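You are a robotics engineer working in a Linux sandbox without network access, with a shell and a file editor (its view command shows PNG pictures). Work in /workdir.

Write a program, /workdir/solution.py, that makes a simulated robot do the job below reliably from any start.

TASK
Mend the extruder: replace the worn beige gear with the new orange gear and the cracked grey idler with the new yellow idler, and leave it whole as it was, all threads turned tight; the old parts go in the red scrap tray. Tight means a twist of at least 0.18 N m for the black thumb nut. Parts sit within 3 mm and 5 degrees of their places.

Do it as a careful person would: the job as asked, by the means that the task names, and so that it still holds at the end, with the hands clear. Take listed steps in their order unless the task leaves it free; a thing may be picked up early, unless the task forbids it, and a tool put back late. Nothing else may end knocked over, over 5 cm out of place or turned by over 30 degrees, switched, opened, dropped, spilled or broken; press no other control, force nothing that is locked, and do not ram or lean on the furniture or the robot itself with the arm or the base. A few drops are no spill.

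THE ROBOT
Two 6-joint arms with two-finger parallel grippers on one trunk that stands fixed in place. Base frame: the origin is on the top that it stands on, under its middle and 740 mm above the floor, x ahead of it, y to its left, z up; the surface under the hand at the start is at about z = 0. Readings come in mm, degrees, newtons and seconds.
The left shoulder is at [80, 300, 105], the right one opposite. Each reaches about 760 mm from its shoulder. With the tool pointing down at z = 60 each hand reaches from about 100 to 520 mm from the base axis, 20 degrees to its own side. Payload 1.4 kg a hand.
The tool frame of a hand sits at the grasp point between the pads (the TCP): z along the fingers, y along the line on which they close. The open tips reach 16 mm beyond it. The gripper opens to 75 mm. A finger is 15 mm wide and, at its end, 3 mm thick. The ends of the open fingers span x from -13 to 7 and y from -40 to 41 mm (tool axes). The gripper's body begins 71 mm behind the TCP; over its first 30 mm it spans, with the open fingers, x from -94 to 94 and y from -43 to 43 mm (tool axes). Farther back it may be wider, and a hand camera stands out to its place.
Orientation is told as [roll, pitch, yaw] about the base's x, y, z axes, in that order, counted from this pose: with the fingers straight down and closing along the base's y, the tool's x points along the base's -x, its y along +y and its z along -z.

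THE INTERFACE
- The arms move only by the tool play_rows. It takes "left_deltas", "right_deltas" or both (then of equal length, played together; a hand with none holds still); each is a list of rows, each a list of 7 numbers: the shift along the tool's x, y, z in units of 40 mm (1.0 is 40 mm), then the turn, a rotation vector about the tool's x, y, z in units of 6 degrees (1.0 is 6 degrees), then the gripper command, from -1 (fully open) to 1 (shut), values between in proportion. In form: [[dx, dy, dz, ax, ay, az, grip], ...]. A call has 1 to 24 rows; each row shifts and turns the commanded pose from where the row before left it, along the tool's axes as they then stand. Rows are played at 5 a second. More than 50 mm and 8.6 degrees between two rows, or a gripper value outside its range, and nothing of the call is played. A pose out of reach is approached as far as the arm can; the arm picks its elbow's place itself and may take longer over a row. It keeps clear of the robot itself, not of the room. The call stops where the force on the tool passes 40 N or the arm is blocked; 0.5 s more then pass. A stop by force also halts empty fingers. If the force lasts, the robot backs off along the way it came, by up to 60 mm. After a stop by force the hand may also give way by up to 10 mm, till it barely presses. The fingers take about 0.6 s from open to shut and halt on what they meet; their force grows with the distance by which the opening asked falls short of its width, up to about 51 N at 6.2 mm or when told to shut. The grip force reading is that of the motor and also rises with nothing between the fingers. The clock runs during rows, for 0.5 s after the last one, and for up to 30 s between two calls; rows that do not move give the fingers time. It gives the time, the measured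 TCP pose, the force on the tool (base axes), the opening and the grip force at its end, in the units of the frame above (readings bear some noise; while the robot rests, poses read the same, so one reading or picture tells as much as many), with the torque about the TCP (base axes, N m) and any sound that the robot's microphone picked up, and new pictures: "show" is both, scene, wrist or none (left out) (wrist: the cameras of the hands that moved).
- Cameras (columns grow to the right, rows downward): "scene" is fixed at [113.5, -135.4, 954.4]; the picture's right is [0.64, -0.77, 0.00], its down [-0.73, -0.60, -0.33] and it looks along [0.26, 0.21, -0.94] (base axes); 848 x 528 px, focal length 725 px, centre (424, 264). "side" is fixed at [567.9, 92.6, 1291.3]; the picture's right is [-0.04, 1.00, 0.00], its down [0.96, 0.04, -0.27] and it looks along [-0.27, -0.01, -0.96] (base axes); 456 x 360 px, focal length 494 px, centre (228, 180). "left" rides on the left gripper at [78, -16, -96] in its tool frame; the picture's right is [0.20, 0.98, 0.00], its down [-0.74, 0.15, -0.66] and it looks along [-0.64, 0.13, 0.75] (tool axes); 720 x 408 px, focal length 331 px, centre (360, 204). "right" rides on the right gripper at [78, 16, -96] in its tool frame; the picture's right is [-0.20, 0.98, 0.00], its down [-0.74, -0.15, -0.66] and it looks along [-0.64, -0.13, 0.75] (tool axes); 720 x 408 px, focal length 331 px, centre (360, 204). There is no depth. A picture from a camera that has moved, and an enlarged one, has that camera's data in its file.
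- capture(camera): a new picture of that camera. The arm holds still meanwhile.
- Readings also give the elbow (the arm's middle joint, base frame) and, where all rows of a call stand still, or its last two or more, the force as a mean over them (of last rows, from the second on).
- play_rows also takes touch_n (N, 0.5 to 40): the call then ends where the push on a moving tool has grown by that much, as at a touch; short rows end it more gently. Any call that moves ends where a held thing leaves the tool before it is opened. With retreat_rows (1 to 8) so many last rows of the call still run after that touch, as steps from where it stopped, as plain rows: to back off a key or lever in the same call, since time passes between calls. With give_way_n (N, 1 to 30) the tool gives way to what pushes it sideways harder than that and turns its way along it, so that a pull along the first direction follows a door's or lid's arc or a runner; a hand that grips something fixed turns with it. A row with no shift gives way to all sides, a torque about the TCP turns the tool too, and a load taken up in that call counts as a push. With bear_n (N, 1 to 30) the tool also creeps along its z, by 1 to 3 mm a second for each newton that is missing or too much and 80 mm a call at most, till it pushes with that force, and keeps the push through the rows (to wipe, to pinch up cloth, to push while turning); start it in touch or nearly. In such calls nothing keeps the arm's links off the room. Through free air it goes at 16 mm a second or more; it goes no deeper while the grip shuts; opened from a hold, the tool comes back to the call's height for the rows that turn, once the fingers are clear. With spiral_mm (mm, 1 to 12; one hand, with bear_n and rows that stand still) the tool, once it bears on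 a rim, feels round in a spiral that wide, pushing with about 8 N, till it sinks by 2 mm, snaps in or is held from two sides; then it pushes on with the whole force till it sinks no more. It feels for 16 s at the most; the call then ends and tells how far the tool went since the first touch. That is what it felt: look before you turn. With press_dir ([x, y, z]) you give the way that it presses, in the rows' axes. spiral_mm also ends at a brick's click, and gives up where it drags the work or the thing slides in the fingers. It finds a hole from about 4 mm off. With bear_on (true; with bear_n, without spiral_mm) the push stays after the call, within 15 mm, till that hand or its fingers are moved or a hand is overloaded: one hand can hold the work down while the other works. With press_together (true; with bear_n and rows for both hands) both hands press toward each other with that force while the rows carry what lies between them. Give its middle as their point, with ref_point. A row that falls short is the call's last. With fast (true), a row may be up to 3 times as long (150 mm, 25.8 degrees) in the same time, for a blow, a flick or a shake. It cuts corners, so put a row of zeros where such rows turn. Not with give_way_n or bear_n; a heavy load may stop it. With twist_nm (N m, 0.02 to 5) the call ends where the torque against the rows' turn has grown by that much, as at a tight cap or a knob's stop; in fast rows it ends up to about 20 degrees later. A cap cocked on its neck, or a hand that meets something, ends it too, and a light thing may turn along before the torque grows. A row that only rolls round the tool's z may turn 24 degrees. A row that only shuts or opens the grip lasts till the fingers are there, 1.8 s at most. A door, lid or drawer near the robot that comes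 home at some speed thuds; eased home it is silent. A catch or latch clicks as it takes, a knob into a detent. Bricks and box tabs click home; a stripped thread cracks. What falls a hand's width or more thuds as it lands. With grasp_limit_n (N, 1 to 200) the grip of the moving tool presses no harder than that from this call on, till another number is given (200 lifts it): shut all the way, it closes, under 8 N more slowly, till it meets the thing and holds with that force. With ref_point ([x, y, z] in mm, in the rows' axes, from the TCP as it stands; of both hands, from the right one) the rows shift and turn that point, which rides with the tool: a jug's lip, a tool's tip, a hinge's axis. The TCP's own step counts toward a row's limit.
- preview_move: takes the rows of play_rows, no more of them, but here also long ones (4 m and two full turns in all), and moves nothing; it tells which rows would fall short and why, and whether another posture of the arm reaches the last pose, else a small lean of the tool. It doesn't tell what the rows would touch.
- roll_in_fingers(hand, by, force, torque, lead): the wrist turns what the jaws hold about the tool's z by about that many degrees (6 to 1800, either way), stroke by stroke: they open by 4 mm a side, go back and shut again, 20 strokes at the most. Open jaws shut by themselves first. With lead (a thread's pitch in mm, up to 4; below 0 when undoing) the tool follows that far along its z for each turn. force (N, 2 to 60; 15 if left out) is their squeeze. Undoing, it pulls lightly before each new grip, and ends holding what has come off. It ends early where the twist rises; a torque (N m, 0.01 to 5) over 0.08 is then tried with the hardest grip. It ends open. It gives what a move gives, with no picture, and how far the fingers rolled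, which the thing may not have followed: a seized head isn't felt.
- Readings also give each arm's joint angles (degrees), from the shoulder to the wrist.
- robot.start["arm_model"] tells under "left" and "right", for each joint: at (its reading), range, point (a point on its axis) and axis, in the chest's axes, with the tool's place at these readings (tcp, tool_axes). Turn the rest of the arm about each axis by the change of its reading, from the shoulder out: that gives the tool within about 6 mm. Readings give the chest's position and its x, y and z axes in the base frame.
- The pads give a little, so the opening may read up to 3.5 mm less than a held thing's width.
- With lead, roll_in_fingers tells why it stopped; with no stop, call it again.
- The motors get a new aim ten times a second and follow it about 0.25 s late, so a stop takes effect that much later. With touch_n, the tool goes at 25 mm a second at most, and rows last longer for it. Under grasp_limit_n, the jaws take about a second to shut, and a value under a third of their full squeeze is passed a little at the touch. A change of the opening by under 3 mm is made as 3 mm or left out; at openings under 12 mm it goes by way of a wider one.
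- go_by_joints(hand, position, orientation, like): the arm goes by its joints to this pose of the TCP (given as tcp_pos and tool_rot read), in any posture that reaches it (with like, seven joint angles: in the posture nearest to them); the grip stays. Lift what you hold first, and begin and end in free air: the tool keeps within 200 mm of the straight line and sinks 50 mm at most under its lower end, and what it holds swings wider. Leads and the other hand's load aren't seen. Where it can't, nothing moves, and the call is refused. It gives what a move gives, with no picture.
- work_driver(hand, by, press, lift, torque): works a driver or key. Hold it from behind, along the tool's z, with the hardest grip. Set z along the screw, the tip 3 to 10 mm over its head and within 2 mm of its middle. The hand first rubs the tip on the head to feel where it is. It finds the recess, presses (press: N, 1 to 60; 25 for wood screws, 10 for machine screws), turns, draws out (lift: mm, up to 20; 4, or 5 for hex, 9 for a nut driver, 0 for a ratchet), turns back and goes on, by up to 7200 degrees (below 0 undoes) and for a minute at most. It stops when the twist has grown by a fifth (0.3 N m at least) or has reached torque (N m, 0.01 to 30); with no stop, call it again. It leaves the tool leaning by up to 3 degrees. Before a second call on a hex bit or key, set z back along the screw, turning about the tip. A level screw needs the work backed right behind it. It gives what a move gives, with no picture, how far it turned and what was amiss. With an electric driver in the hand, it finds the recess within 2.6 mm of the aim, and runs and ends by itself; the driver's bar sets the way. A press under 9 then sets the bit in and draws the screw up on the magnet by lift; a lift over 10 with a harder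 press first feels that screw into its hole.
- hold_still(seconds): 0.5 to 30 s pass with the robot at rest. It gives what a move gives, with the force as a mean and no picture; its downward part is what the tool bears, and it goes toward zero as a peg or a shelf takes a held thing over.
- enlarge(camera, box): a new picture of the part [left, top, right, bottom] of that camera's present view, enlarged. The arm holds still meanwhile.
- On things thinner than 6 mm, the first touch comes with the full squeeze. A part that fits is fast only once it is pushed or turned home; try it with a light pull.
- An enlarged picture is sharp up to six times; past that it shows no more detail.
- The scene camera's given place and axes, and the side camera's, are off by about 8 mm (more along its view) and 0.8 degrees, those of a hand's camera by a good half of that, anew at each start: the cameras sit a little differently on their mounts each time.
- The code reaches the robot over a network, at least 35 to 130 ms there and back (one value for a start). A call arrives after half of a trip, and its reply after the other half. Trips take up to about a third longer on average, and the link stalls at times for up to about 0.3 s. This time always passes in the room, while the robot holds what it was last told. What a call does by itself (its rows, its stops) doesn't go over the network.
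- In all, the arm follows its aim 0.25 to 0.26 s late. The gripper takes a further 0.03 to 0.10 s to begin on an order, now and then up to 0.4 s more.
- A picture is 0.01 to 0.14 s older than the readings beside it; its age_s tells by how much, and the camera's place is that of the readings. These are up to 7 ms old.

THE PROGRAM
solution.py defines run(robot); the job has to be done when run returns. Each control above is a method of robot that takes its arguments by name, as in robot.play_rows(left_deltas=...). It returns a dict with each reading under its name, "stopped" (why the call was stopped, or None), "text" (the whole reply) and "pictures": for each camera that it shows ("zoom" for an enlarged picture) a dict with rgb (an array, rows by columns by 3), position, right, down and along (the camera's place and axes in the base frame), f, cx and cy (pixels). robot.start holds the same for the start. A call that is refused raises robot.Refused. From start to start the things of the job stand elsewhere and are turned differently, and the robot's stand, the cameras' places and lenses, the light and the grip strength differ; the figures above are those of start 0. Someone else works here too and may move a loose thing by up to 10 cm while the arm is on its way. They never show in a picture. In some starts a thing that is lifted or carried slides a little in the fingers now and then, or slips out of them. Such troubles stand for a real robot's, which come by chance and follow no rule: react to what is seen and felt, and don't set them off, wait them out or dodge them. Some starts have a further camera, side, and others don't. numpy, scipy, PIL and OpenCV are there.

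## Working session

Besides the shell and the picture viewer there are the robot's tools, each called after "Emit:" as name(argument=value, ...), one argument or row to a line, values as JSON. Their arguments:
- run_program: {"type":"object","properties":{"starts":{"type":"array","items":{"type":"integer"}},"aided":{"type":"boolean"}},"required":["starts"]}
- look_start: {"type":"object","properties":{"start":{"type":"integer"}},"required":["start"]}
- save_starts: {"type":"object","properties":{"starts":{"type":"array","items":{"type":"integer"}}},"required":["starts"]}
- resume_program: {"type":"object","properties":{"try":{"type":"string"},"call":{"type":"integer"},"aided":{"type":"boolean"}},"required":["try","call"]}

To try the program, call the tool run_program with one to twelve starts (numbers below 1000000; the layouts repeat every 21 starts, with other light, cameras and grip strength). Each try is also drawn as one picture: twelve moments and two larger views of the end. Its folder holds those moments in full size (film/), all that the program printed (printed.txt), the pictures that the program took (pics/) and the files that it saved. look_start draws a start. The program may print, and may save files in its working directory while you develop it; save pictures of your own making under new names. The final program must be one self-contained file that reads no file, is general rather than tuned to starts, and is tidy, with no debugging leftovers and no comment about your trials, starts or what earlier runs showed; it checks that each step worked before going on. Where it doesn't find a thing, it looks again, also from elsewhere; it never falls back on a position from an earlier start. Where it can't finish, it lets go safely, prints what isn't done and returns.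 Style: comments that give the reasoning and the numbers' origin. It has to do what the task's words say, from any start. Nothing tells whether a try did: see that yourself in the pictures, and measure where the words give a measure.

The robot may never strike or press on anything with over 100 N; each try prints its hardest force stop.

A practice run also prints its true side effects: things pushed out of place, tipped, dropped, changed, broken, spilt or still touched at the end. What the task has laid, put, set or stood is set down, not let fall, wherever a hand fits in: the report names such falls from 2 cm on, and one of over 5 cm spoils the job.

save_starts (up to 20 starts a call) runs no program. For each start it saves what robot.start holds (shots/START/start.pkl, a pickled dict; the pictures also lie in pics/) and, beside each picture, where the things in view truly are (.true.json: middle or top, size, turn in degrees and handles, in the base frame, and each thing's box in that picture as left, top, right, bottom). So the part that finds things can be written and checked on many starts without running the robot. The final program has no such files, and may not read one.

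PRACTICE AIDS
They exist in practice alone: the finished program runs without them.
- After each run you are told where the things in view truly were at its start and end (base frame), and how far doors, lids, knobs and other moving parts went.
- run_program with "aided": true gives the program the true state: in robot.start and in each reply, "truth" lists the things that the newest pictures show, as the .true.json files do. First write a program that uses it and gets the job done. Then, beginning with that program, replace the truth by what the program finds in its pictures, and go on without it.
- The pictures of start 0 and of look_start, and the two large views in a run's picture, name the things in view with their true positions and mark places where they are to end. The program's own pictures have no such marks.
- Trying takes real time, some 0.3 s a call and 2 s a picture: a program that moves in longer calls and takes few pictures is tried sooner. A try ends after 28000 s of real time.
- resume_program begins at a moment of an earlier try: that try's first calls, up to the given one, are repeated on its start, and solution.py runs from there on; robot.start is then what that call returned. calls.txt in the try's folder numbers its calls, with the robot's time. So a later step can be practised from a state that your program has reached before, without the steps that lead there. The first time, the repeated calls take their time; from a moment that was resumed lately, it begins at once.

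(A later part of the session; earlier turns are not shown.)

```bash
cd /workdir && cat src/dbg.py && wc -l src/*.py && cat build.py
```

```text
import pickle, time
np.set_printoptions(suppress=True,precision=2,linewidth=200)
_LOG=open('log.txt','w'); _N=[0]; QUIET=[False]
def _f(a): return f'{a:.2f}' if isinstance(a,(float,np.floating)) else str(a)
def say(*a):
    print(*map(_f,a),file=_LOG,flush=True)
def extra(reply):
    return ' | '.join(l for l in reply['text'].split('\n') if l and not l.startswith(('time','left_','right_','chest','left j','right j','truth','picture')))[:700]
def keep(bench,look):
    _N[0]+=1; look.n=_N[0]
    say('LOOK',look.n,'t',bench.arm.reply.get('time'),'tcp',bench.arm.tool[:3,3])
    pickle.dump(dict(views=[(v.rgb.astype(np.uint8),v.f,v.centre,v.mat) for v in look.views],q=look.q,opening=bench.arm.opening,camera=bench.camera(look),mount=bench.mount,
        extruder=bench.extruder,stack=[p.name for p in bench.stack],held=bench.held and bench.held.name,in_hand=bench.in_hand,poses={p.name:p.pose for p in bench.parts},error=bench.arm.error.copy()),open(f'look{look.n:03d}.pkl','wb'))
def shown(look,part,shape,fit,others):
    if QUIET[0]: return
    say('  fit',getattr(look,'n',0),part.name if part else 'extruder',f'q {fit.quality:.2f} n {fit.samples} match {fit.match:.2f} area {fit.area:.0f}',nudge_between(fit.guess,fit.pose,fit.pivot))
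    best=look.__dict__.setdefault('best',{}); k=part.name if part else 'extruder'
    if k not in best or fit.quality>best[k][0]: best[k]=(fit.quality,fit.pose)
    pickle.dump(best,open(f'fits{getattr(look,"n",0):03d}.pkl','wb'))
import os, copy
class Counted:
    def __init__(s,robot,n): s.r=robot; s.n=n; s.start=robot.start; s.Refused=robot.Refused
    def __getattr__(s,name):
        f=getattr(s.r,name)
        def g(**k):
            j=_JOB[0]
            if not j.arm.holding: _CARRIED[0]=0
            if name=='play_rows' and DROPS and j.arm.holding and j.bench.held.name==DROPS[0][0] and not j.arm.reply.get('dropped'):
                rows=k['left_deltas']; _CARRIED[0]+=len(rows)
                if _CARRIED[0]>=DROPS[0][1]:
                    rows=[list(r) for r in rows[:max(len(rows)-(_CARRIED[0]-DROPS[0][1])+2,1)]]
                    g_=1-2*min(j.arm.opening+10,75)/75
                    if len(DROPS[0])>2:
                        r=f(left_deltas=rows); s.n+=1; a=copy.copy(j.arm); a.note(r); a.take_aim(a.q); j.arm.holding=False
                        a.play([np.array([a.q[0],-15,110,80,90,0])]); a.play([np.array([0,-15,110,80,90,DROPS[0][2]]),np.array([0,-15,110,80,175,DROPS[0][2]]),np.array([0,10,130,40,175,DROPS[0][2]])])
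                        j.arm.holding=True; rows=[[0]*6+[g_]]; back=a
                    else: back=None
                    for r in rows[-3:]: r[6]=g_
                    f(left_deltas=rows+[[0]*6+[g_]]*2*(len(rows)<22)); r=f(left_deltas=[[0]*6+[1]]*3); s.n+=2
                    say('DROPPED',DROPS.pop(0),'tcp',j.arm.tool_at(np.array(r['left_joint angles'])[JOINTS])[:3,3]); _CARRIED[0]=0
                    if back:
                        j.arm.holding=back.holding=False; back.grip=1; back.play([np.array([0,-15,110,80,175,0]),np.array([0,-15,110,80,90,0])]); r=back.reply; j.arm.holding=True
                    r['stopped']='left the tool'; return r
            r=f(**k); s.n+=1
            for t in r.get('truth') or []:
                if any(w in t['name'] for w in ('gear','idler','cover','black thumb')) and t.get('tilt'): say('  truth',t['name'],t.get('centre'),t.get('yaw'),t.get('tilt'))
            return r
        return g
def checkpoint(job):
    n=job.robot.n; b=job.bench; a=job.arm
    names=lambda ps:[p.name for p in ps]
    d=dict(n=n,N=_N[0],job={k:v for k,v in job.__dict__.items() if isinstance(v,(int,float,bool,np.ndarray,tuple))},
           arm={k:v for k,v in a.__dict__.items() if k not in('robot','chain','reply')},reply={k:v for k,v in a.reply.items() if k!='pictures'},chain=a.chain.__dict__,
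           bench={k:v for k,v in b.__dict__.items() if isinstance(v,(np.ndarray,type(None),int,float)) and k not in('held','fallen')},fallen=names(b.fallen),
           stack=names(b.stack),held=b.held and b.held.name,parts={p.name:{k:v for k,v in p.__dict__.items() if k in('pose','astray','seat','tumbled','not_at')} for p in b.parts+[b.tray]})
    pickle.dump(d,open(f'ck{n}.pkl','wb')); say('CHECKPOINT call',n,'t',a.reply.get('time'),'stack',d['stack'],'held',d['held'],'real',time.time()-_T0)
_T0=time.time()
RESUME=None
MAXT=10
DROPS=[]
RANDOM=2
_JOB=[None]; _CARRIED=[0]
def restore(job):
    robot=job.robot; n=0; _JOB[0]=job
    if RESUME:
        d=pickle.load(open(RESUME,'rb')); n=d['n']; _N[0]=d['N']; b=job.bench
        job.__dict__.update(d['job']); job.arm.__dict__.update(d['arm']); job.arm.reply=d['reply']; b.__dict__.update(d['bench'])
        by={p.name:p for p in b.parts+[b.tray]}
        for k,v in d['parts'].items(): by[k].__dict__.update(v)
        b.stack=[by[k] for k in d['stack']]; b.held=d['held'] and by[d['held']]; f=d.get('fallen') or []; b.fallen=[by[k] for k in ([f] if isinstance(f,str) else f)]
        if b.off_mat is None: b.off_mat=0*b.room; b.votes=1.0*(b.room>0); b.paper=b.leaflets<0
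    if RANDOM:
        rng=np.random.default_rng(int(abs(robot.start['left_tcp_pos'][0])*10+abs(robot.start['left_tcp_pos'][2])*1000)+RANDOM)
        order=['thumb nut','cover','old idler','old gear','new gear','new idler','cover','thumb nut']
        DROPS[:]=[(order[k],int(rng.integers(14,55))) for k in sorted(rng.choice(7,4,replace=False))]
        if RANDOM>=100: DROPS[:]=[(order[k],24,int(rng.integers(-100,100))) for k in (2,3,4,5,6)]
        say('PLAN',DROPS)
    job.robot=job.arm.robot=job.bench.robot=Counted(robot,n)
    return job
_run=run
def run(robot):
    if RESUME:
        class P:
            start=pickle.load(open(os.path.dirname(RESUME)+'/start.pkl','rb')); Refused=robot.Refused
            def __getattr__(s,k): return getattr(robot,k)
        r=P()
    else: r=robot
    pickle.dump(dict(r.start),open('start.pkl','wb'))
    _run(r)
  270 src/arm.py
  285 src/bench.py
   89 src/dbg.py
    8 src/exp.py
   75 src/geo.py
    6 src/head.py
  674 src/job.py
   79 src/parts.py
  225 src/see.py
  123 src/shapes.py
 1834 total
import sys,re
final='final' in sys.argv
resume=[a for a in sys.argv[1:] if a.endswith('.pkl')]
out=[]
for n in ['head','geo','shapes','see','parts','arm','bench','job']+([] if final else ['dbg'])+[a for a in sys.argv[1:] if a!='final' and a not in resume]:
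    for l in open(f'/workdir/src/{n}.py'):
        if l.rstrip().endswith('# DEV') and (final or l.startswith('from ')): continue
        if resume and l.startswith('RESUME=None'): l=f"RESUME='/workdir/runs/{resume[0]}'\n"
        out.append(l)
open('/workdir/solution.py','w').write(''.join(out))
```

```bash
cd /workdir && cat src/head.py src/job.py
```

```text
"""Mends the extruder with the left arm and its hand camera.

The thumb nut and the cover come off and are laid aside, the old idler and gear go in the scrap tray,
the new ones go on, and the cover and the nut go back. The arm's readings are some degrees off, so
each grasp and each fit is lined up by what the camera shows of the fingers, the part and its place.
"""
from bench import *  # DEV


# ------------------------------------------------------------------------------------------------
# Handling: finding, taking, laying down and fitting one part
# ------------------------------------------------------------------------------------------------

# Joints 2 to 6 for looking round, with the camera 320 mm up; the others show what the first hides.
SURVEYS = [(-20, 100, 85, 105, -60), (-10, 90, 85, 105, -75), (-30, 110, 85, 105, -60)]
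HOVER = 25.0   # over a grasp, the fingertips are then at least 12 mm above the part
SLACK = 16.0   # the fingers open this much wider than the part


class Handler:
    def __init__(self, robot):
        self.robot, self.arm = robot, Arm(robot)
        self.bench = Bench(robot, self.arm)
        self.surveys = 0
        self.failed = []   # poses of the tool that led to trouble, so that the next try is made another way

    # --- choosing poses

    def clearance(self, T, opening, but):
        """The least gap between the hand at T and what stands on the bench, other than the part `but`."""
        bench = self.bench
        shape = whole_hand(opening)
        hand = apply(T, shape.points[::5])
        # The leaflets lean back by 27 degrees; 20 are counted on.
        gaps = [bench.from_map(bench.leaflets, hand - np.outer(hand[:, 2], 0.36 * X)) - 5,
                np.linalg.norm(hand[:, :2], axis=1) - 65,                            # the robot's mast
                np.linalg.norm((hand - self.arm.chain.base)[:, :2], axis=1) - 50]    # the arm's foot
        things = [(bench.assembly(but), bench.extruder), (TRAY_WALLS, bench.tray.pose)]
        things += [(part.shape, part.pose) for part in bench.parts if part is not but]
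        for thing, at in things:
            if at is not None and np.linalg.norm((at - T)[:2, 3]) < 260:
                gaps += [thing.distance(apply(inv(at), hand)), shape.distance(apply(inv(T) @ at, thing.points[::2]))]
        return min(gap.min() for gap in gaps)

    def strain(self, T, opening, but=None):
        """A cost for being near the joints' limits or near other things; inf where it can't be done."""
        arm = self.arm
        margin = min(arm.chain.margin(arm.joints_for(raised(T, h))) for h in (0, np.clip(125 - T[2, 3], 0, HOVER)))
        if margin < 2:
            return np.inf
        gap = self.clearance(T, opening, but)
        return np.inf if gap < -3 else max(0, 8 - margin) + max(0, 12 - gap) * 0.7

    def cheapest(self, options, but=None, low=True):
        """Of options (cost, tool pose, opening, ...), the one of least cost and strain, or None.
        Only a low hand can meet the robot's body."""
        best, least = None, np.inf
        for option in sorted(options, key=lambda o: o[0]):
            if option[0] >= least:
                break
            total = option[0] + self.strain(option[1], option[2], but)
            total += 5 * sum(np.abs(nudge_between(T, option[1])).max() < 20 for T in self.failed)
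            if total < least and low:
                total += self.arm.nearness_to_body(option[1])
            if total < least:
                best, least = option, total
        return best

    def seat_for(self, part, in_hand, width):
        """The pose in the extruder in which the arm can seat a part held like this, or None."""
        if tilt_of(in_hand) < 160:   # the tool would lean by over 20 degrees
            return None
        # A round part may be turned, a gear by whole teeth.
        seats = [part.seat @ spin(k * TOOTH) for k in ((0, 8, -8, 17) if part.is_round else (0,))]
        choice = self.cheapest([(4 * k, self.bench.extruder @ seat @ inv(in_hand), round(width + SLACK), seat)
                                for k, seat in enumerate(seats)], part, low=False)
        return choice and choice[3]

    def over_stud(self, tips, wrist):
        """The tool on the stud's axis, with the fingertips at that height and the last joint near that angle."""
        extruder = self.bench.extruder
        return extruder @ grasp(0, tips, self.arm.chain.bearing(extruder[:3, 3]) + wrist - yaw_of(extruder))

    # --- finding things

    def look_from(self, T):
        arm = self.arm
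        arm.travel(T)
        if not arm.holding and arm.opening < OPEN - 3:
            arm.set_opening(OPEN)
        arm.settle(T)

    def survey(self):
        arm, posture = self.arm, SURVEYS[self.surveys % len(SURVEYS)]
        self.surveys += 1
        arm.swing(np.array([arm.aim[0], *posture]))
        if not arm.holding:
            arm.set_opening(3)   # shut, the fingers hide least
        looks = []
        for bearing in np.linspace(-75, 75, 6) * (1 if arm.aim[0] < 0 else -1):
            arm.play([np.array([bearing, *posture])], rest=2)
            looks.append(self.bench.look())
        return looks

    def best_sight(self, looks, part):
        QUIET[0] = True  # DEV
        score, look, fit = max(((s, look, fit) for look in looks for s, fit in [self.bench.detect(look, part)]),
                               key=lambda found: found[0])
        QUIET[0] = False  # DEV
        say('sight', part and part.name, score, fit and fit.pose[:3, 3], fit and np.r_[yaw_of(fit.pose), tilt_of(fit.pose)])  # DEV
        return (look, fit) if score > 0.4 else (None, None)

    def take_stock(self):
        """Finds the extruder, the tray and the spares, and calibrates the camera and the arm."""
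        arm, bench = self.arm, self.bench
        arm.play([np.array([0, 0, 85, 84, 90, 0])])   # back from the leaflet, which may stand close
        arm.set_opening(OPEN)
        for bearing in (0, -30, 30):
            arm.play([np.array([bearing, *SURVEYS[0]])], rest=2)
            if bench.calibrate_camera():
                break
        looks = []
        for _ in SURVEYS:
            looks += self.survey()
            look, fit = self.best_sight(looks, None)
            if fit:
                break
        else:
            raise Trouble('the extruder was not found')
        bench.learn(look, fit)
        for other in looks:
            if other is not look:
                bench.see_extruder(other, (8, 8, 8, 2, 2, 2))
        bench.draw_map(looks)
        # Near sights with the wrist turned different ways tell the joints' errors apart.
        for wrist in (80, 0, -80):
            T = self.over_stud(115, wrist)
            if self.strain(T, OPEN) < np.inf:
                self.look_from(T)
                bench.see_extruder(bench.look(), (8, 8, 8, 2, 2, 2))
        bench.draw_map(looks)
        for part in (bench.tray, bench.new_gear, bench.new_idler):
            fit = self.best_sight(looks, part)[1]
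            part.pose = fit and fit.pose

    def look_down_on(self, spot, turn):
        """A look from over a spot of the table, or from beside it, with all that is held well above everything.
        The wrist turns by about that much for it."""
        arm, options = self.arm, []
        inward = unit(self.bench.extruder[:3, 3] - spot)
        for yaw, aside in product(range(0, 360, 30), (0, 50)):
            with suppress(Trouble):
                q = arm.reach(pose((spot + aside * inward) * [1, 1, 0]) @ grasp(0, 130 if arm.holding else 118, yaw))
                q[3] = min(q[3], arm.chain.high[3] - 4)
                options.append((abs(abs(q[5] - arm.aim[5]) - turn) / 90 + aside / 6, arm.tool_at(q), OPEN))
        choice = self.cheapest(options)
        if choice is None:
            return None
        self.look_from(choice[1])
        return self.bench.look()

    def find_near(self, part):
        """Looks where a loose thing is thought to be, if need be again and from the other side."""
        for turn in (0, 180):
            look = self.look_down_on(apply(part.pose, part.shape.middle), turn)
            score, fit = self.bench.detect(look, part, near=True) if look else (0, None)
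            say('down on', part.name, score, fit and fit.pose[:3, 3], fit and np.r_[yaw_of(fit.pose), tilt_of(fit.pose)])  # DEV
            if score > 0.4:
                part.pose = levelled(fit.pose, 7)
                return True
        part.not_at.append(part.pose[:3, 3])
        part.pose = None
        return False

    def find(self, part):
        """A loose thing may have been moved since it was seen; if it isn't near, the bench is searched."""
        for searches_left in range(len(SURVEYS), -1, -1):
            if part.pose is not None and self.find_near(part):
                return
            if searches_left:
                fit = self.best_sight(self.survey(), part)[1]
                part.pose = fit and fit.pose
        raise Trouble(f'the {part.name} was not found')

    def inspect(self, part):
        """A close look at a part's seat: the extruder's pose, and the part's (None if it isn't there)."""
        bench = self.bench
        look = bench.look(apply(bench.extruder @ part.seat, part.shape.points))
        extruder = bench.see_extruder(look)
        if extruder is None:
            raise Trouble('the extruder does not look as it should')
        found = bench.see_seated(look, part, extruder)
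        say('  seated', part.name, found is not None and nudge_between(extruder @ part.seat, found))  # DEV
        return extruder, found

    # --- taking a part

    def hover_over_seated(self, part):
        """Over a part on the extruder. Gives the tool's pose for the grasp, the grasp and its width."""
        arm, bench = self.arm, self.bench
        seat = bench.extruder @ part.seat
        choice = self.cheapest([(3 * cost, seat @ G, width + SLACK, G, width) for G, width, cost in part.grasps], part, low=False)
        if choice is None:
            raise Trouble(f'the {part.name} is out of reach')
        _, T, _, G, width = choice
        arm.travel(raised(T, HOVER))
        arm.set_opening(width + SLACK)
        arm.settle_within(raised(T, HOVER), 2.5)
        extruder, found = self.inspect(part)
        if found is None:
            bench.stack.remove(part)
            raise Trouble(f'the {part.name} is not on its seat')
        if part is bench.old_gear:   # turned like this one, the new gear will mesh with the pinion
            bench.new_gear.seat = part.seat @ spin(yaw_of(inv(extruder @ part.seat) @ found))
        return raised(extruder @ part.seat @ G, max((found - extruder @ part.seat)[2, 3], 0)), G, width

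    def grasps_of(self, part):
        """Options for grasping a loose part as it lies, with the tool tipped about the line on which the fingers close."""
        floor = apply(part.pose, part.shape.points)[:, 2].min()
        for (upright, width, cost), lean in product(part.grasps, np.arange(-180, 180, 7.5)):
            G, hand = nudged(upright, lean * np.eye(6)[4], 12 * Z), whole_hand(width + SLACK).points
            poses = [part.pose @ spin(yaw) for yaw in (range(0, 360, 15) if part.is_round else (0,))]
            poses = [at for at in poses if tilt_of(at @ G) > 130]
            if not poses:
                continue
            # The fingers stop up to 4 mm short, so as to keep over the part's own flange and over the table.
            G = G @ pose(min(part.shape.distance(apply(G, hand)).min() - 1.2, 0) * Z)
            if part.shape.distance(apply(G, hand)).min() < 0.5:
                continue
            # A grasp that doesn't do for the seat costs a detour: the part is laid down and taken anew.
            if part in self.bench.whole:
                cost += abs(lean) / 3 + 5 * (self.seat_for(part, inv(G), width) is None)
            for at in poses:
                short = max(floor + 1.2 - apply(at @ G, hand)[:, 2].min(), 0)
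                T = at @ G @ pose(short / (at @ G)[2, 2] * Z)
                away = abs(yaw_of(T @ inv(self.arm.tool)))
                if short < 4:
                    yield (cost + (180 - tilt_of(T)) / 6 + short / 2 + part.is_round * away / 90,
                           T, width + SLACK, inv(at) @ T, width)

    def hover_over_loose(self, part):
        arm, bench = self.arm, self.bench
        self.find(part)
        choice = self.cheapest(self.grasps_of(part), part)
        if choice is None:
            raise Trouble(f'there is no room to grasp the {part.name}')
        _, T, _, G, width = choice
        self.failed.append(T)   # until the part is in hand
        back = pose((0, 0, -HOVER))
        arm.travel(T @ back)
        arm.set_opening(width + SLACK)
        for _ in range(4):
            arm.settle_within(T @ back, 1.5, 3)
            look = bench.look(apply(T @ inv(G), part.shape.points))
            fit = bench.fit(look, part, T @ inv(G), [4, 4, 4, 4, 4, 0.01 if part.is_round else 4])
            if fit.quality < 0.45 or fit.match < 0.6:
                part.not_at.append(part.pose[:3, 3])
                raise Trouble(f'the {part.name} is not where it was')
            part.pose = levelled(fit.pose, 5)
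            T, before = part.pose @ G, T
            if np.abs(nudge_between(before, T)).max() < 3:
                break
        return T, G, width

    def take(self, part):
        arm = self.arm
        seated = part in self.bench.stack
        T, G, width = self.hover_over_seated(part) if seated else self.hover_over_loose(part)
        arm.settle(T @ pose((0, 0, -HOVER)), onward=HOVER * T[:3, 2])
        short = -nudge_between(T, arm.tool)[2]
        if short > 9:
            arm.play([arm.q])
            raise Trouble(f'the fingers do not get down to the {part.name}')
        if short > 1.5:
            arm.shift(min(short, 5) * T[:3, 2])
        say('  grasp miss', short, nudge_between(T, arm.tool))  # DEV
        arm.set_opening(0)
        say('  width', arm.opening)  # DEV
        if not width - 5 < arm.opening < width + (7 if part.tumbled else 3):
            raise Trouble(f'the fingers did not close on the {part.name}')
        self.failed.clear()
        self.lift(part, G)

    def lift(self, part, G):
        arm, bench = self.arm, self.bench
        arm.holding, bench.held, bench.in_hand, bench.fallen = True, part, inv(G), []
        if part in bench.stack:
            bench.stack.remove(part)
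            part.pose = bench.extruder @ part.seat
            arm.shift((part.entry + 8) * Z, 3)
        else:
            arm.shift(25 * Z)
        arm.rise()
        part.pose = None
        self.check_hold(self.look_at_held())

    def look_at_held(self):
        return self.bench.look(apply(self.arm.tool @ self.bench.in_hand, self.bench.held.shape.points))

    def check_hold(self, look):
        """How the part sits in the fingers. They centre and square it, but it can slide and swivel between them."""
        bench, part = self.bench, self.bench.held
        across = np.abs(bench.in_hand[1, :3])
< truncated lines 304-364 >
...spots - arm.chain.base, axis=1)
        costs = np.linalg.norm(spots - bench.extruder[:3, 3], axis=1) / 100 + np.interp(out, (150, 230, 280, 460), (6, 0.5, 0, 3))
        # The wrist must also reach the grasp that does for the seat, as that is how it will be taken up.
        later = min(part.grasps, key=lambda g: self.seat_for(part, inv(g[0]), g[1]) is None)[0]
        options = []
        ways = sorted(((rest / 2 + cost, *way) for rest, cost, *way in self.ways_to_lie()), key=lambda way: way[0])
        for (cost, lying, hand), yaw in product(ways[:5], range(-180, 180, 20)):
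            # The part needs room, and so does what there is of the hand under 25 mm.
            outline, turn = np.r_[apply(lying, part.shape.points[::3]), hand[hand[:, 2] < 25][::3]], spin(yaw_of(bench.extruder) + yaw)
            spare = bench.from_map(room, spots[:, None] + apply(turn, outline)).min(axis=1)
            T = turn @ lying @ inv(bench.in_hand)
            wrist = 0 if part.is_round else np.abs(arm.chain.wrist(turn @ lying @ later, spots))
            totals = costs + cost + abs(yaw) / 180 + np.maximum(30 - spare, 0) / 6 + np.clip(wrist - 95, 0, 40) / 3
            options += [(total, pose(spot) @ T, round(arm.opening + SLACK))
                        for spot, total in zip(spots[spare > 6], totals[spare > 6])]
        choice = self.cheapest(options, part)
        if choice is None:
            raise Trouble(f'there is no room to lay the {part.name} down')
        say('aside', part.name, choice[0], (choice[1] @ bench.in_hand)[:3, 3], yaw_of(choice[1] @ bench.in_hand), 'tilt', tilt_of(choice[1] @ bench.in_hand), 'tool', 180 - tilt_of(choice[1]), len(options))  # DEV
        return choice[1]

    def lay_aside(self):
        arm, bench = self.arm, self.bench
        for _ in range(3):
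            T = self.free_spot()
            arm.travel(raised(T, arm.TRAVEL_HEIGHT - T[2, 3]))
            look = bench.look()
            if bench.is_bare(look, apply(T @ bench.in_hand, bench.held.shape.points)):
                break
            say('  not bare')  # DEV
            bench.draw_map([look])   # something was put there meanwhile
        self.set_down(T)

    def scrap(self):
        """Into the tray: the idler at its far end, the gear at its near end."""
        arm, bench, part = self.arm, self.bench, self.bench.held
        self.find(bench.tray)
        tray = levelled(bench.tray.pose)
        tray[2, 3] = 0
        bench.tray.pose = tray = tray @ spin(180 * (tray[:3, 0] @ (tray[:3, 3] - arm.chain.base) < 0))
        things = [(TRAY_WALLS, tray)] + [(p.shape, p.pose) for p in bench.parts if p.pose is not None]
        way = min(self.ways_to_lie(), key=lambda way: way[1], default=None)
        options = []
        for x, y, yaw in product(range(-48, 49, 8), (-8, 0, 8), range(-180, 180, 30)) if way else ():
            at = tray @ pose((x, y, TRAY_FLOOR)) @ spin(yaw) @ way[2]
            gap = min(shape.distance(apply(inv(its) @ at, part.shape.points[::4])).min() for shape, its in things)
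            cost = abs(x - (-48 if part.is_round else 30)) / 10 + abs(yaw) / 120 + max(10 - gap, 0) / 2
            options.append((cost, at @ inv(bench.in_hand), round(arm.opening + SLACK)))
        choice = self.cheapest(options, part)
        if choice is None:
            raise Trouble(f'the {part.name} can not be brought into the tray')
        self.set_down(choice[1])
        fit = bench.fit(bench.look(apply(part.pose, part.shape.points)), part, part.pose, [3, 3, 3, 2, 2, 3])
        if fit.quality > 0.3:
            part.pose = fit.pose
        say('  scrapped', fit.quality, apply(inv(tray) @ part.pose, part.shape.middle))  # DEV

    # --- fitting a part

    def line_up(self, seat, height):
        """Hovers with the held part over its seat till the camera shows them in line. Gives the tool's pose when seated."""
        arm, bench = self.arm, self.bench
        T = bench.extruder @ seat @ inv(bench.in_hand)
        arm.travel(raised(T, height))
        for slack in (1.5, 0.6, 0.6, 0.6, 0.9):
            arm.settle_within(raised(T, height), slack)
            look = self.look_at_held()
            extruder = bench.see_extruder(look, (2, 2, 2, 0.6, 0.6, 0.6)) if self.check_hold(look) else None
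            if extruder is None:
                raise Trouble(f'the {bench.held.name} can not be lined up with its seat')
            T = extruder @ seat @ inv(bench.in_hand)
            if arm.is_at(raised(T, height), 0.8):
                break
        return T

    def push_down(self, T, height, end):
        """Lowers the tool from that height over T till it is held up by about 8 N. Gives the height left."""
        arm = self.arm
        while True:
            step = np.clip(height - end + 9, 4, 8)
            arm.shift(-step * Z, 2)
            height -= step
            left = arm.tool[2, 3] - T[2, 3]
            say('  push', height, left, nudge_between(T, arm.tool), arm.reply['left_force'])  # DEV
            if left - height > 9 or height < end - 12:
                return left, left - height

    def put_on(self, seat):
        """Brings the held part down over the stud or the pins."""
        arm, part, end = self.arm, self.bench.held, self.bench.held.stands
        # A gear that stands on the pinion's teeth is tried a third of a tooth either way.
        for turn in (0, 0, 1, -1, 0, 1, -1):
            T = self.line_up(seat @ spin(turn * TOOTH / 3 if part.toothed else 0), part.entry + 6)
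            left, pressed = self.push_down(T, part.entry + 6, end)
            if left < end + 2.5:
                arm.shift((pressed - 3) * Z)
                return
            arm.shift((pressed + part.entry + 8 - left) * Z, 3)
        raise Trouble(f'the {part.name} does not go on')

    def install(self, seat):
        bench, part = self.bench, self.bench.held
        self.put_on(seat)
        self.let_go()
        bench.stack.append(part)
        extruder, found = self.inspect(part)
        if found is None or (found - extruder @ part.seat)[2, 3] > part.stands + 2:
            part.astray = True
            raise Trouble(f'the {part.name} is not down on its seat')


# ------------------------------------------------------------------------------------------------
# The job
# ------------------------------------------------------------------------------------------------

class Job(Handler):
    STROKE = 220.0     # the wrist can turn through 236 degrees
    NUT_TIPS = 93.0    # the fingertips then hold 8 mm of the nut's rim and pass 5 mm over the cover
    TIGHT = 0.5        # N m as read. The wrist's friction is about 0.1 of it, which leaves twice the 0.18 asked for

    def __init__(self, robot):
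        super().__init__(robot)
        self.stocked = self.tight = False

    # --- the nut

    def tips(self):
        return apply(inv(self.bench.extruder) @ self.arm.tool, 16 * Z)[2]

    def nut_height(self, wrist):
        """Goes over the stud and sees how high the nut stands over its seat."""
        arm, bench = self.arm, self.bench
        T = self.over_stud(self.NUT_TIPS + HOVER, wrist)
        if np.abs(nudge_between(T, arm.tool)).max() > 20:
            arm.travel(T)
        arm.set_opening(44)
        arm.settle_within(T, 2.5)
        extruder, found = self.inspect(bench.nut)
        if found is None:
            bench.stack.remove(bench.nut)
            raise Trouble('the thumb nut is not on the stud')
        return (found - extruder @ bench.nut.seat)[2, 3]

    def grip_nut(self, height, wrist):
        """Takes the nut from 12 mm higher up, where the hand can turn freely."""
        arm = self.arm
        arm.renew_aim()
        tips = self.NUT_TIPS + 0.7 * max(height, 0)
        arm.settle(self.over_stud(tips + 12, wrist), onward=-12 * Z)
        if self.tips() < self.NUT_TIPS - 2:
            arm.shift(6 * Z, 2)
        say('  at nut', height, nudge_between(self.over_stud(tips, wrist), arm.tool))  # DEV
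        arm.set_opening(0)
        if not 21 < arm.opening < 28:
            raise Trouble('the fingers did not close on the thumb nut')
        return tips

    def unscrew(self):
        """Stroke by stroke, each with a pull of about 8 N to feel whether the nut has come off."""
        arm, half = self.arm, self.STROKE / 2
        self.tight = False
        height = self.nut_height(-half)
        while height < THREAD + 3:
            tips = self.grip_nut(height, -half)
            arm.roll(self.STROKE)
            height += PITCH * self.STROKE / 360
            before = self.tips()
            arm.play([arm.reach(self.over_stud(tips + h, half)) for h in (2, 5, 8, 12)])
            say('  pull', height, before, self.tips(), arm.reply['left_force'], arm.opening)  # DEV
            if self.tips() - before > 1.8:
                arm.shift(6 * Z, 2)
                if self.tips() - before > 6:
                    return self.lift(self.bench.nut, grasp(0, 3, -90))
            arm.set_opening(44)
            arm.roll(-self.STROKE, 22)
        raise Trouble('the thumb nut does not come off')

    def screw_down(self):
        """Stroke by stroke till the twist rises, then on in steps of 3 degrees, each worth 0.05 N m."""
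        arm, half = self.arm, self.STROKE / 2
        height = self.nut_height(half)
        for _ in range(int((max(height, 0) + 2) / PITCH * 360 / self.STROKE) + 1):
            self.grip_nut(height, half)
            if height > 3:
                arm.shift(-5 * Z)   # a light push, so that the thread takes
            start = arm.aim[5]
            if arm.roll(-self.STROKE, 10, twist_nm=0.2):
                # The pads rock over the nut's ridges, so the twist may dip for some steps.
                for _ in range(min(15, int((arm.aim[5] - arm.chain.low[5] - 4) / 3))):
                    arm.roll(-3, 1.5)
                    say('  wind', arm.q[5], arm.reply['left_ft_torque'][2], self.tips(), arm.opening)  # DEV
                    if arm.reply['left_ft_torque'][2] > self.TIGHT:
                        return self.check_tight()
            turned = start - arm.aim[5]
            height -= PITCH * turned / 360
            arm.set_opening(44)
            arm.play([arm.reach(self.over_stud(self.NUT_TIPS + 12, half - turned))])
            arm.roll(turned, 22)
        raise Trouble('the thumb nut does not get tight')

    def check_tight(self):
        """The twist counts if the fingers had the nut alone and it is down on the cover."""
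        arm = self.arm
        on_nut = 21 < arm.opening < 28 and self.tips() > self.NUT_TIPS - 4
        arm.roll(3)   # takes the wind-up out of the wrist
        arm.set_opening(44)
        arm.shift(HOVER * Z)
        height = self.nut_height(np.clip(arm.aim[5], -100, 100))
        if height > 2:
            self.bench.nut.astray = True
            raise Trouble('the thumb nut has jammed on the thread')
        self.tight = on_nut

    # --- what comes next

    def in_tray(self, part):
        tray = self.bench.tray.pose
        if tray is None or part.pose is None:
            return False
        return (np.abs(apply(inv(tray) @ part.pose, part.shape.middle)) < [70, 36, 35]).all()

    def left_to_do(self):
        bench = self.bench
        jobs = [f'the {part.name} is not in the scrap tray' for part in bench.old if not self.in_tray(part)]
        jobs += [f'the {part.name} is not fitted' for k, part in enumerate(bench.whole)
                 if bench.stack[:k + 1] != bench.whole[:k + 1] or part.astray]
        return jobs + ['the thumb nut is not tight'] * (not self.tight)

    def step(self):
        """Does the one thing that comes next as matters stand."""
        bench = self.bench
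        stack, held = bench.stack, bench.held
        in_order = stack == bench.whole[:len(stack)] and not any(part.astray for part in stack)
        wanted = bench.whole[len(stack)] if in_order and len(stack) < len(bench.whole) else None
        if not self.stocked:
            self.take_stock()
            self.stocked = True
        elif held in bench.old:
            self.scrap()
        elif held and held is wanted and (seat := self.seat_for(held, bench.in_hand, self.arm.opening)) is not None:
            self.install(seat)
        elif held:
            self.lay_aside()
        elif bench.fallen:
            self.trace_fallen(bench.fallen.pop())
        elif not in_order:
            top = stack[-1]
            self.unscrew() if top is bench.nut else self.take(top)
            top.astray = False
        elif wanted:
            self.take(wanted)
        elif not self.tight:
            self.screw_down()
        else:
            self.take(next(part for part in bench.old if not self.in_tray(part)))

    def trace_fallen(self, part):
        """A part that has slipped out may have dropped onto its seat. Anywhere else it is taken up at once."""
        bench = self.bench
        if part.pose is not None and np.linalg.norm((part.pose - bench.extruder @ part.seat)[:2, 3]) < 15:
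            self.look_from(self.over_stud(115, -60))
            extruder, found = self.inspect(part)
            if found is not None:
                bench.stack.append(part)
                bench.fallen.clear()
                part.pose, part.astray = None, (found - extruder @ part.seat)[2, 3] > part.stands + 2
                return
        self.take(part)

    def recover(self):
        """After trouble: the hand goes up, open unless it holds a part."""
        arm, bench = self.arm, self.bench
        if bench.held and not arm.holding:
            part, bench.held = bench.held, None
            part.pose, part.tumbled = levelled(arm.tool @ bench.in_hand), True
            part.pose[2, 3] = 0
            bench.fallen = [part] * 3
        if not arm.holding and arm.grip > 0.9:
            arm.set_opening(arm.opening + SLACK)
        arm.rise()

    def mend(self):
        troubles, shaken = 0, False
        for _ in range(60):
            if not self.left_to_do() or troubles > 12:
                break
            try:
                if shaken:
                    self.recover()
                shaken = False
                self.step()
            except Trouble as trouble:
                print('Trouble:', trouble)
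                say('TROUBLE', trouble)  # DEV
                troubles, shaken = troubles + 1, True
                if troubles > MAXT: break  # DEV
            checkpoint(self)  # DEV

    def finish(self):
        """Leaves the hand empty and clear of everything."""
        for _ in range(3):
            try:
                self.recover()
                if self.bench.held:
                    self.lay_aside()
                return self.arm.swing(np.array([self.arm.aim[0], *SURVEYS[0]]))
            except Trouble as trouble:
                print('Trouble:', trouble)


def run(robot):
    job = Job(robot)
    job = restore(job)  # DEV
    job.mend()
    job.finish()
    left = job.left_to_do()
    print('Not done: ' + '; '.join(left) if left else 'Done.')
```

```bash
cd /workdir && sed -n 294,362p src/job.py
```

```text
    def check_hold(self, look):
        """How the part sits in the fingers. They centre and square it, but it can slide and swivel between them."""
        bench, part = self.bench, self.bench.held
        across = np.abs(bench.in_hand[1, :3])
        tool, best = self.arm.tool_at(look.q), None
        for slide, widen in ((0, 1), (6, 1), (12, 1), (0, 2.5), (8, 2.5)):
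            spread = np.r_[widen * (4 - 3.2 * across), widen * (1.2 + 5 * across)]
            spread[5] *= 0.001 if part.is_round else 1
            fit = bench.fit(look, part, raised(tool @ bench.in_hand, -slide), spread)
            best = fit if best is None or fit.quality > best.quality else best
            if best.quality > 0.58:
                break
        if best.quality > 0.4:
            bench.in_hand = inv(tool) @ best.pose
        say('  in hand', part.name, best.quality, bench.in_hand[:3, 3], turn_of(bench.in_hand @ part.grasps[0][0]))  # DEV
        return best.quality > 0.4

    # --- laying a part down

    def let_go(self):
        arm = self.arm
        arm.holding, self.bench.held = False, None
        arm.set_opening(arm.opening + SLACK)
        arm.shift(-HOVER * arm.tool[:3, 2])

    def set_down(self, T):
        """Lowers the held part till it stands, with the tool near T, and lets go."""
        arm, bench, part = self.arm, self.bench, self.bench.held
        arm.travel(raised(T, 8))
        arm.settle(raised(T, 8), onward=-10 * Z)
        for _ in range(4):
            # Friction alone keeps the tool up to 5 mm over its aim; more shows that the part stands.
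            behind = (arm.tool - arm.tool_at(arm.aim - arm.lag))[2, 3]
            say('  set down', behind, arm.tool[2, 3] - T[2, 3])  # DEV
            if behind > 5.5:
                break
            arm.shift(-4 * Z, 2)
        arm.shift(max(behind - 2, 0) * Z)
        part.pose, part.tumbled = levelled(arm.tool @ bench.in_hand, 40), tilt_of(T @ bench.in_hand) > 5
        self.let_go()

    def ways_to_lie(self):
        """Poses on the table's origin in which the held part can be let go with the hand clear of the table:
        (the tilt at which it comes to rest, the cost of its toppling and the tool's leaning, pose, hand)."""
        part, in_hand = self.bench.held, self.bench.in_hand
        for tilt, (rest, (least, most)) in product(np.arange(-175, 181, 5), part.rests.items()):
            lying = pose(R=rotvec(tilt * in_hand[1, :3])) @ pose(-part.shape.middle)
            lying = raised(lying, -apply(lying, part.shape.points)[:, 2].min())
            T = lying @ inv(in_hand)
            hand = apply(T, whole_hand(round(self.arm.opening + SLACK)).points)
            if least <= abs(tilt) <= most and hand[:, 2].min() > -3:
                yield rest, abs(abs(tilt) - rest) / 4 + (180 - tilt_of(T)) / 8, lying, hand

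    def free_spot(self):
        """The tool's pose for laying the held part on bare mat, as near upright and as it will be seated as may be."""
        arm, bench, part = self.arm, self.bench, self.bench.held
        room = bench.room
        for other in bench.parts:
            if other.pose is not None:
                away = (bench.cells - apply(other.pose, other.shape.middle))[..., :2]
                room = np.minimum(room, np.linalg.norm(away, axis=-1) - other.radius)
        spots = bench.cells[::3, ::3][room[::3, ::3] > 10]
        spots = spots[np.linalg.norm(spots, axis=1) > 135]   # nearer the mast the hand can't come from all sides
        # Best are spots near the extruder and at the arm's middle reach.
        out = np.linalg.norm(spots - arm.chain.base, axis=1)
        costs = np.linalg.norm(spots - bench.extruder[:3, 3], axis=1) / 100 + np.interp(out, (150, 230, 280, 460), (6, 0.5, 0, 3))
        # The wrist must also reach the grasp that does for the seat, as that is how it will be taken up.
        later = min(part.grasps, key=lambda g: self.seat_for(part, inv(g[0]), g[1]) is None)[0]
        options = []
```

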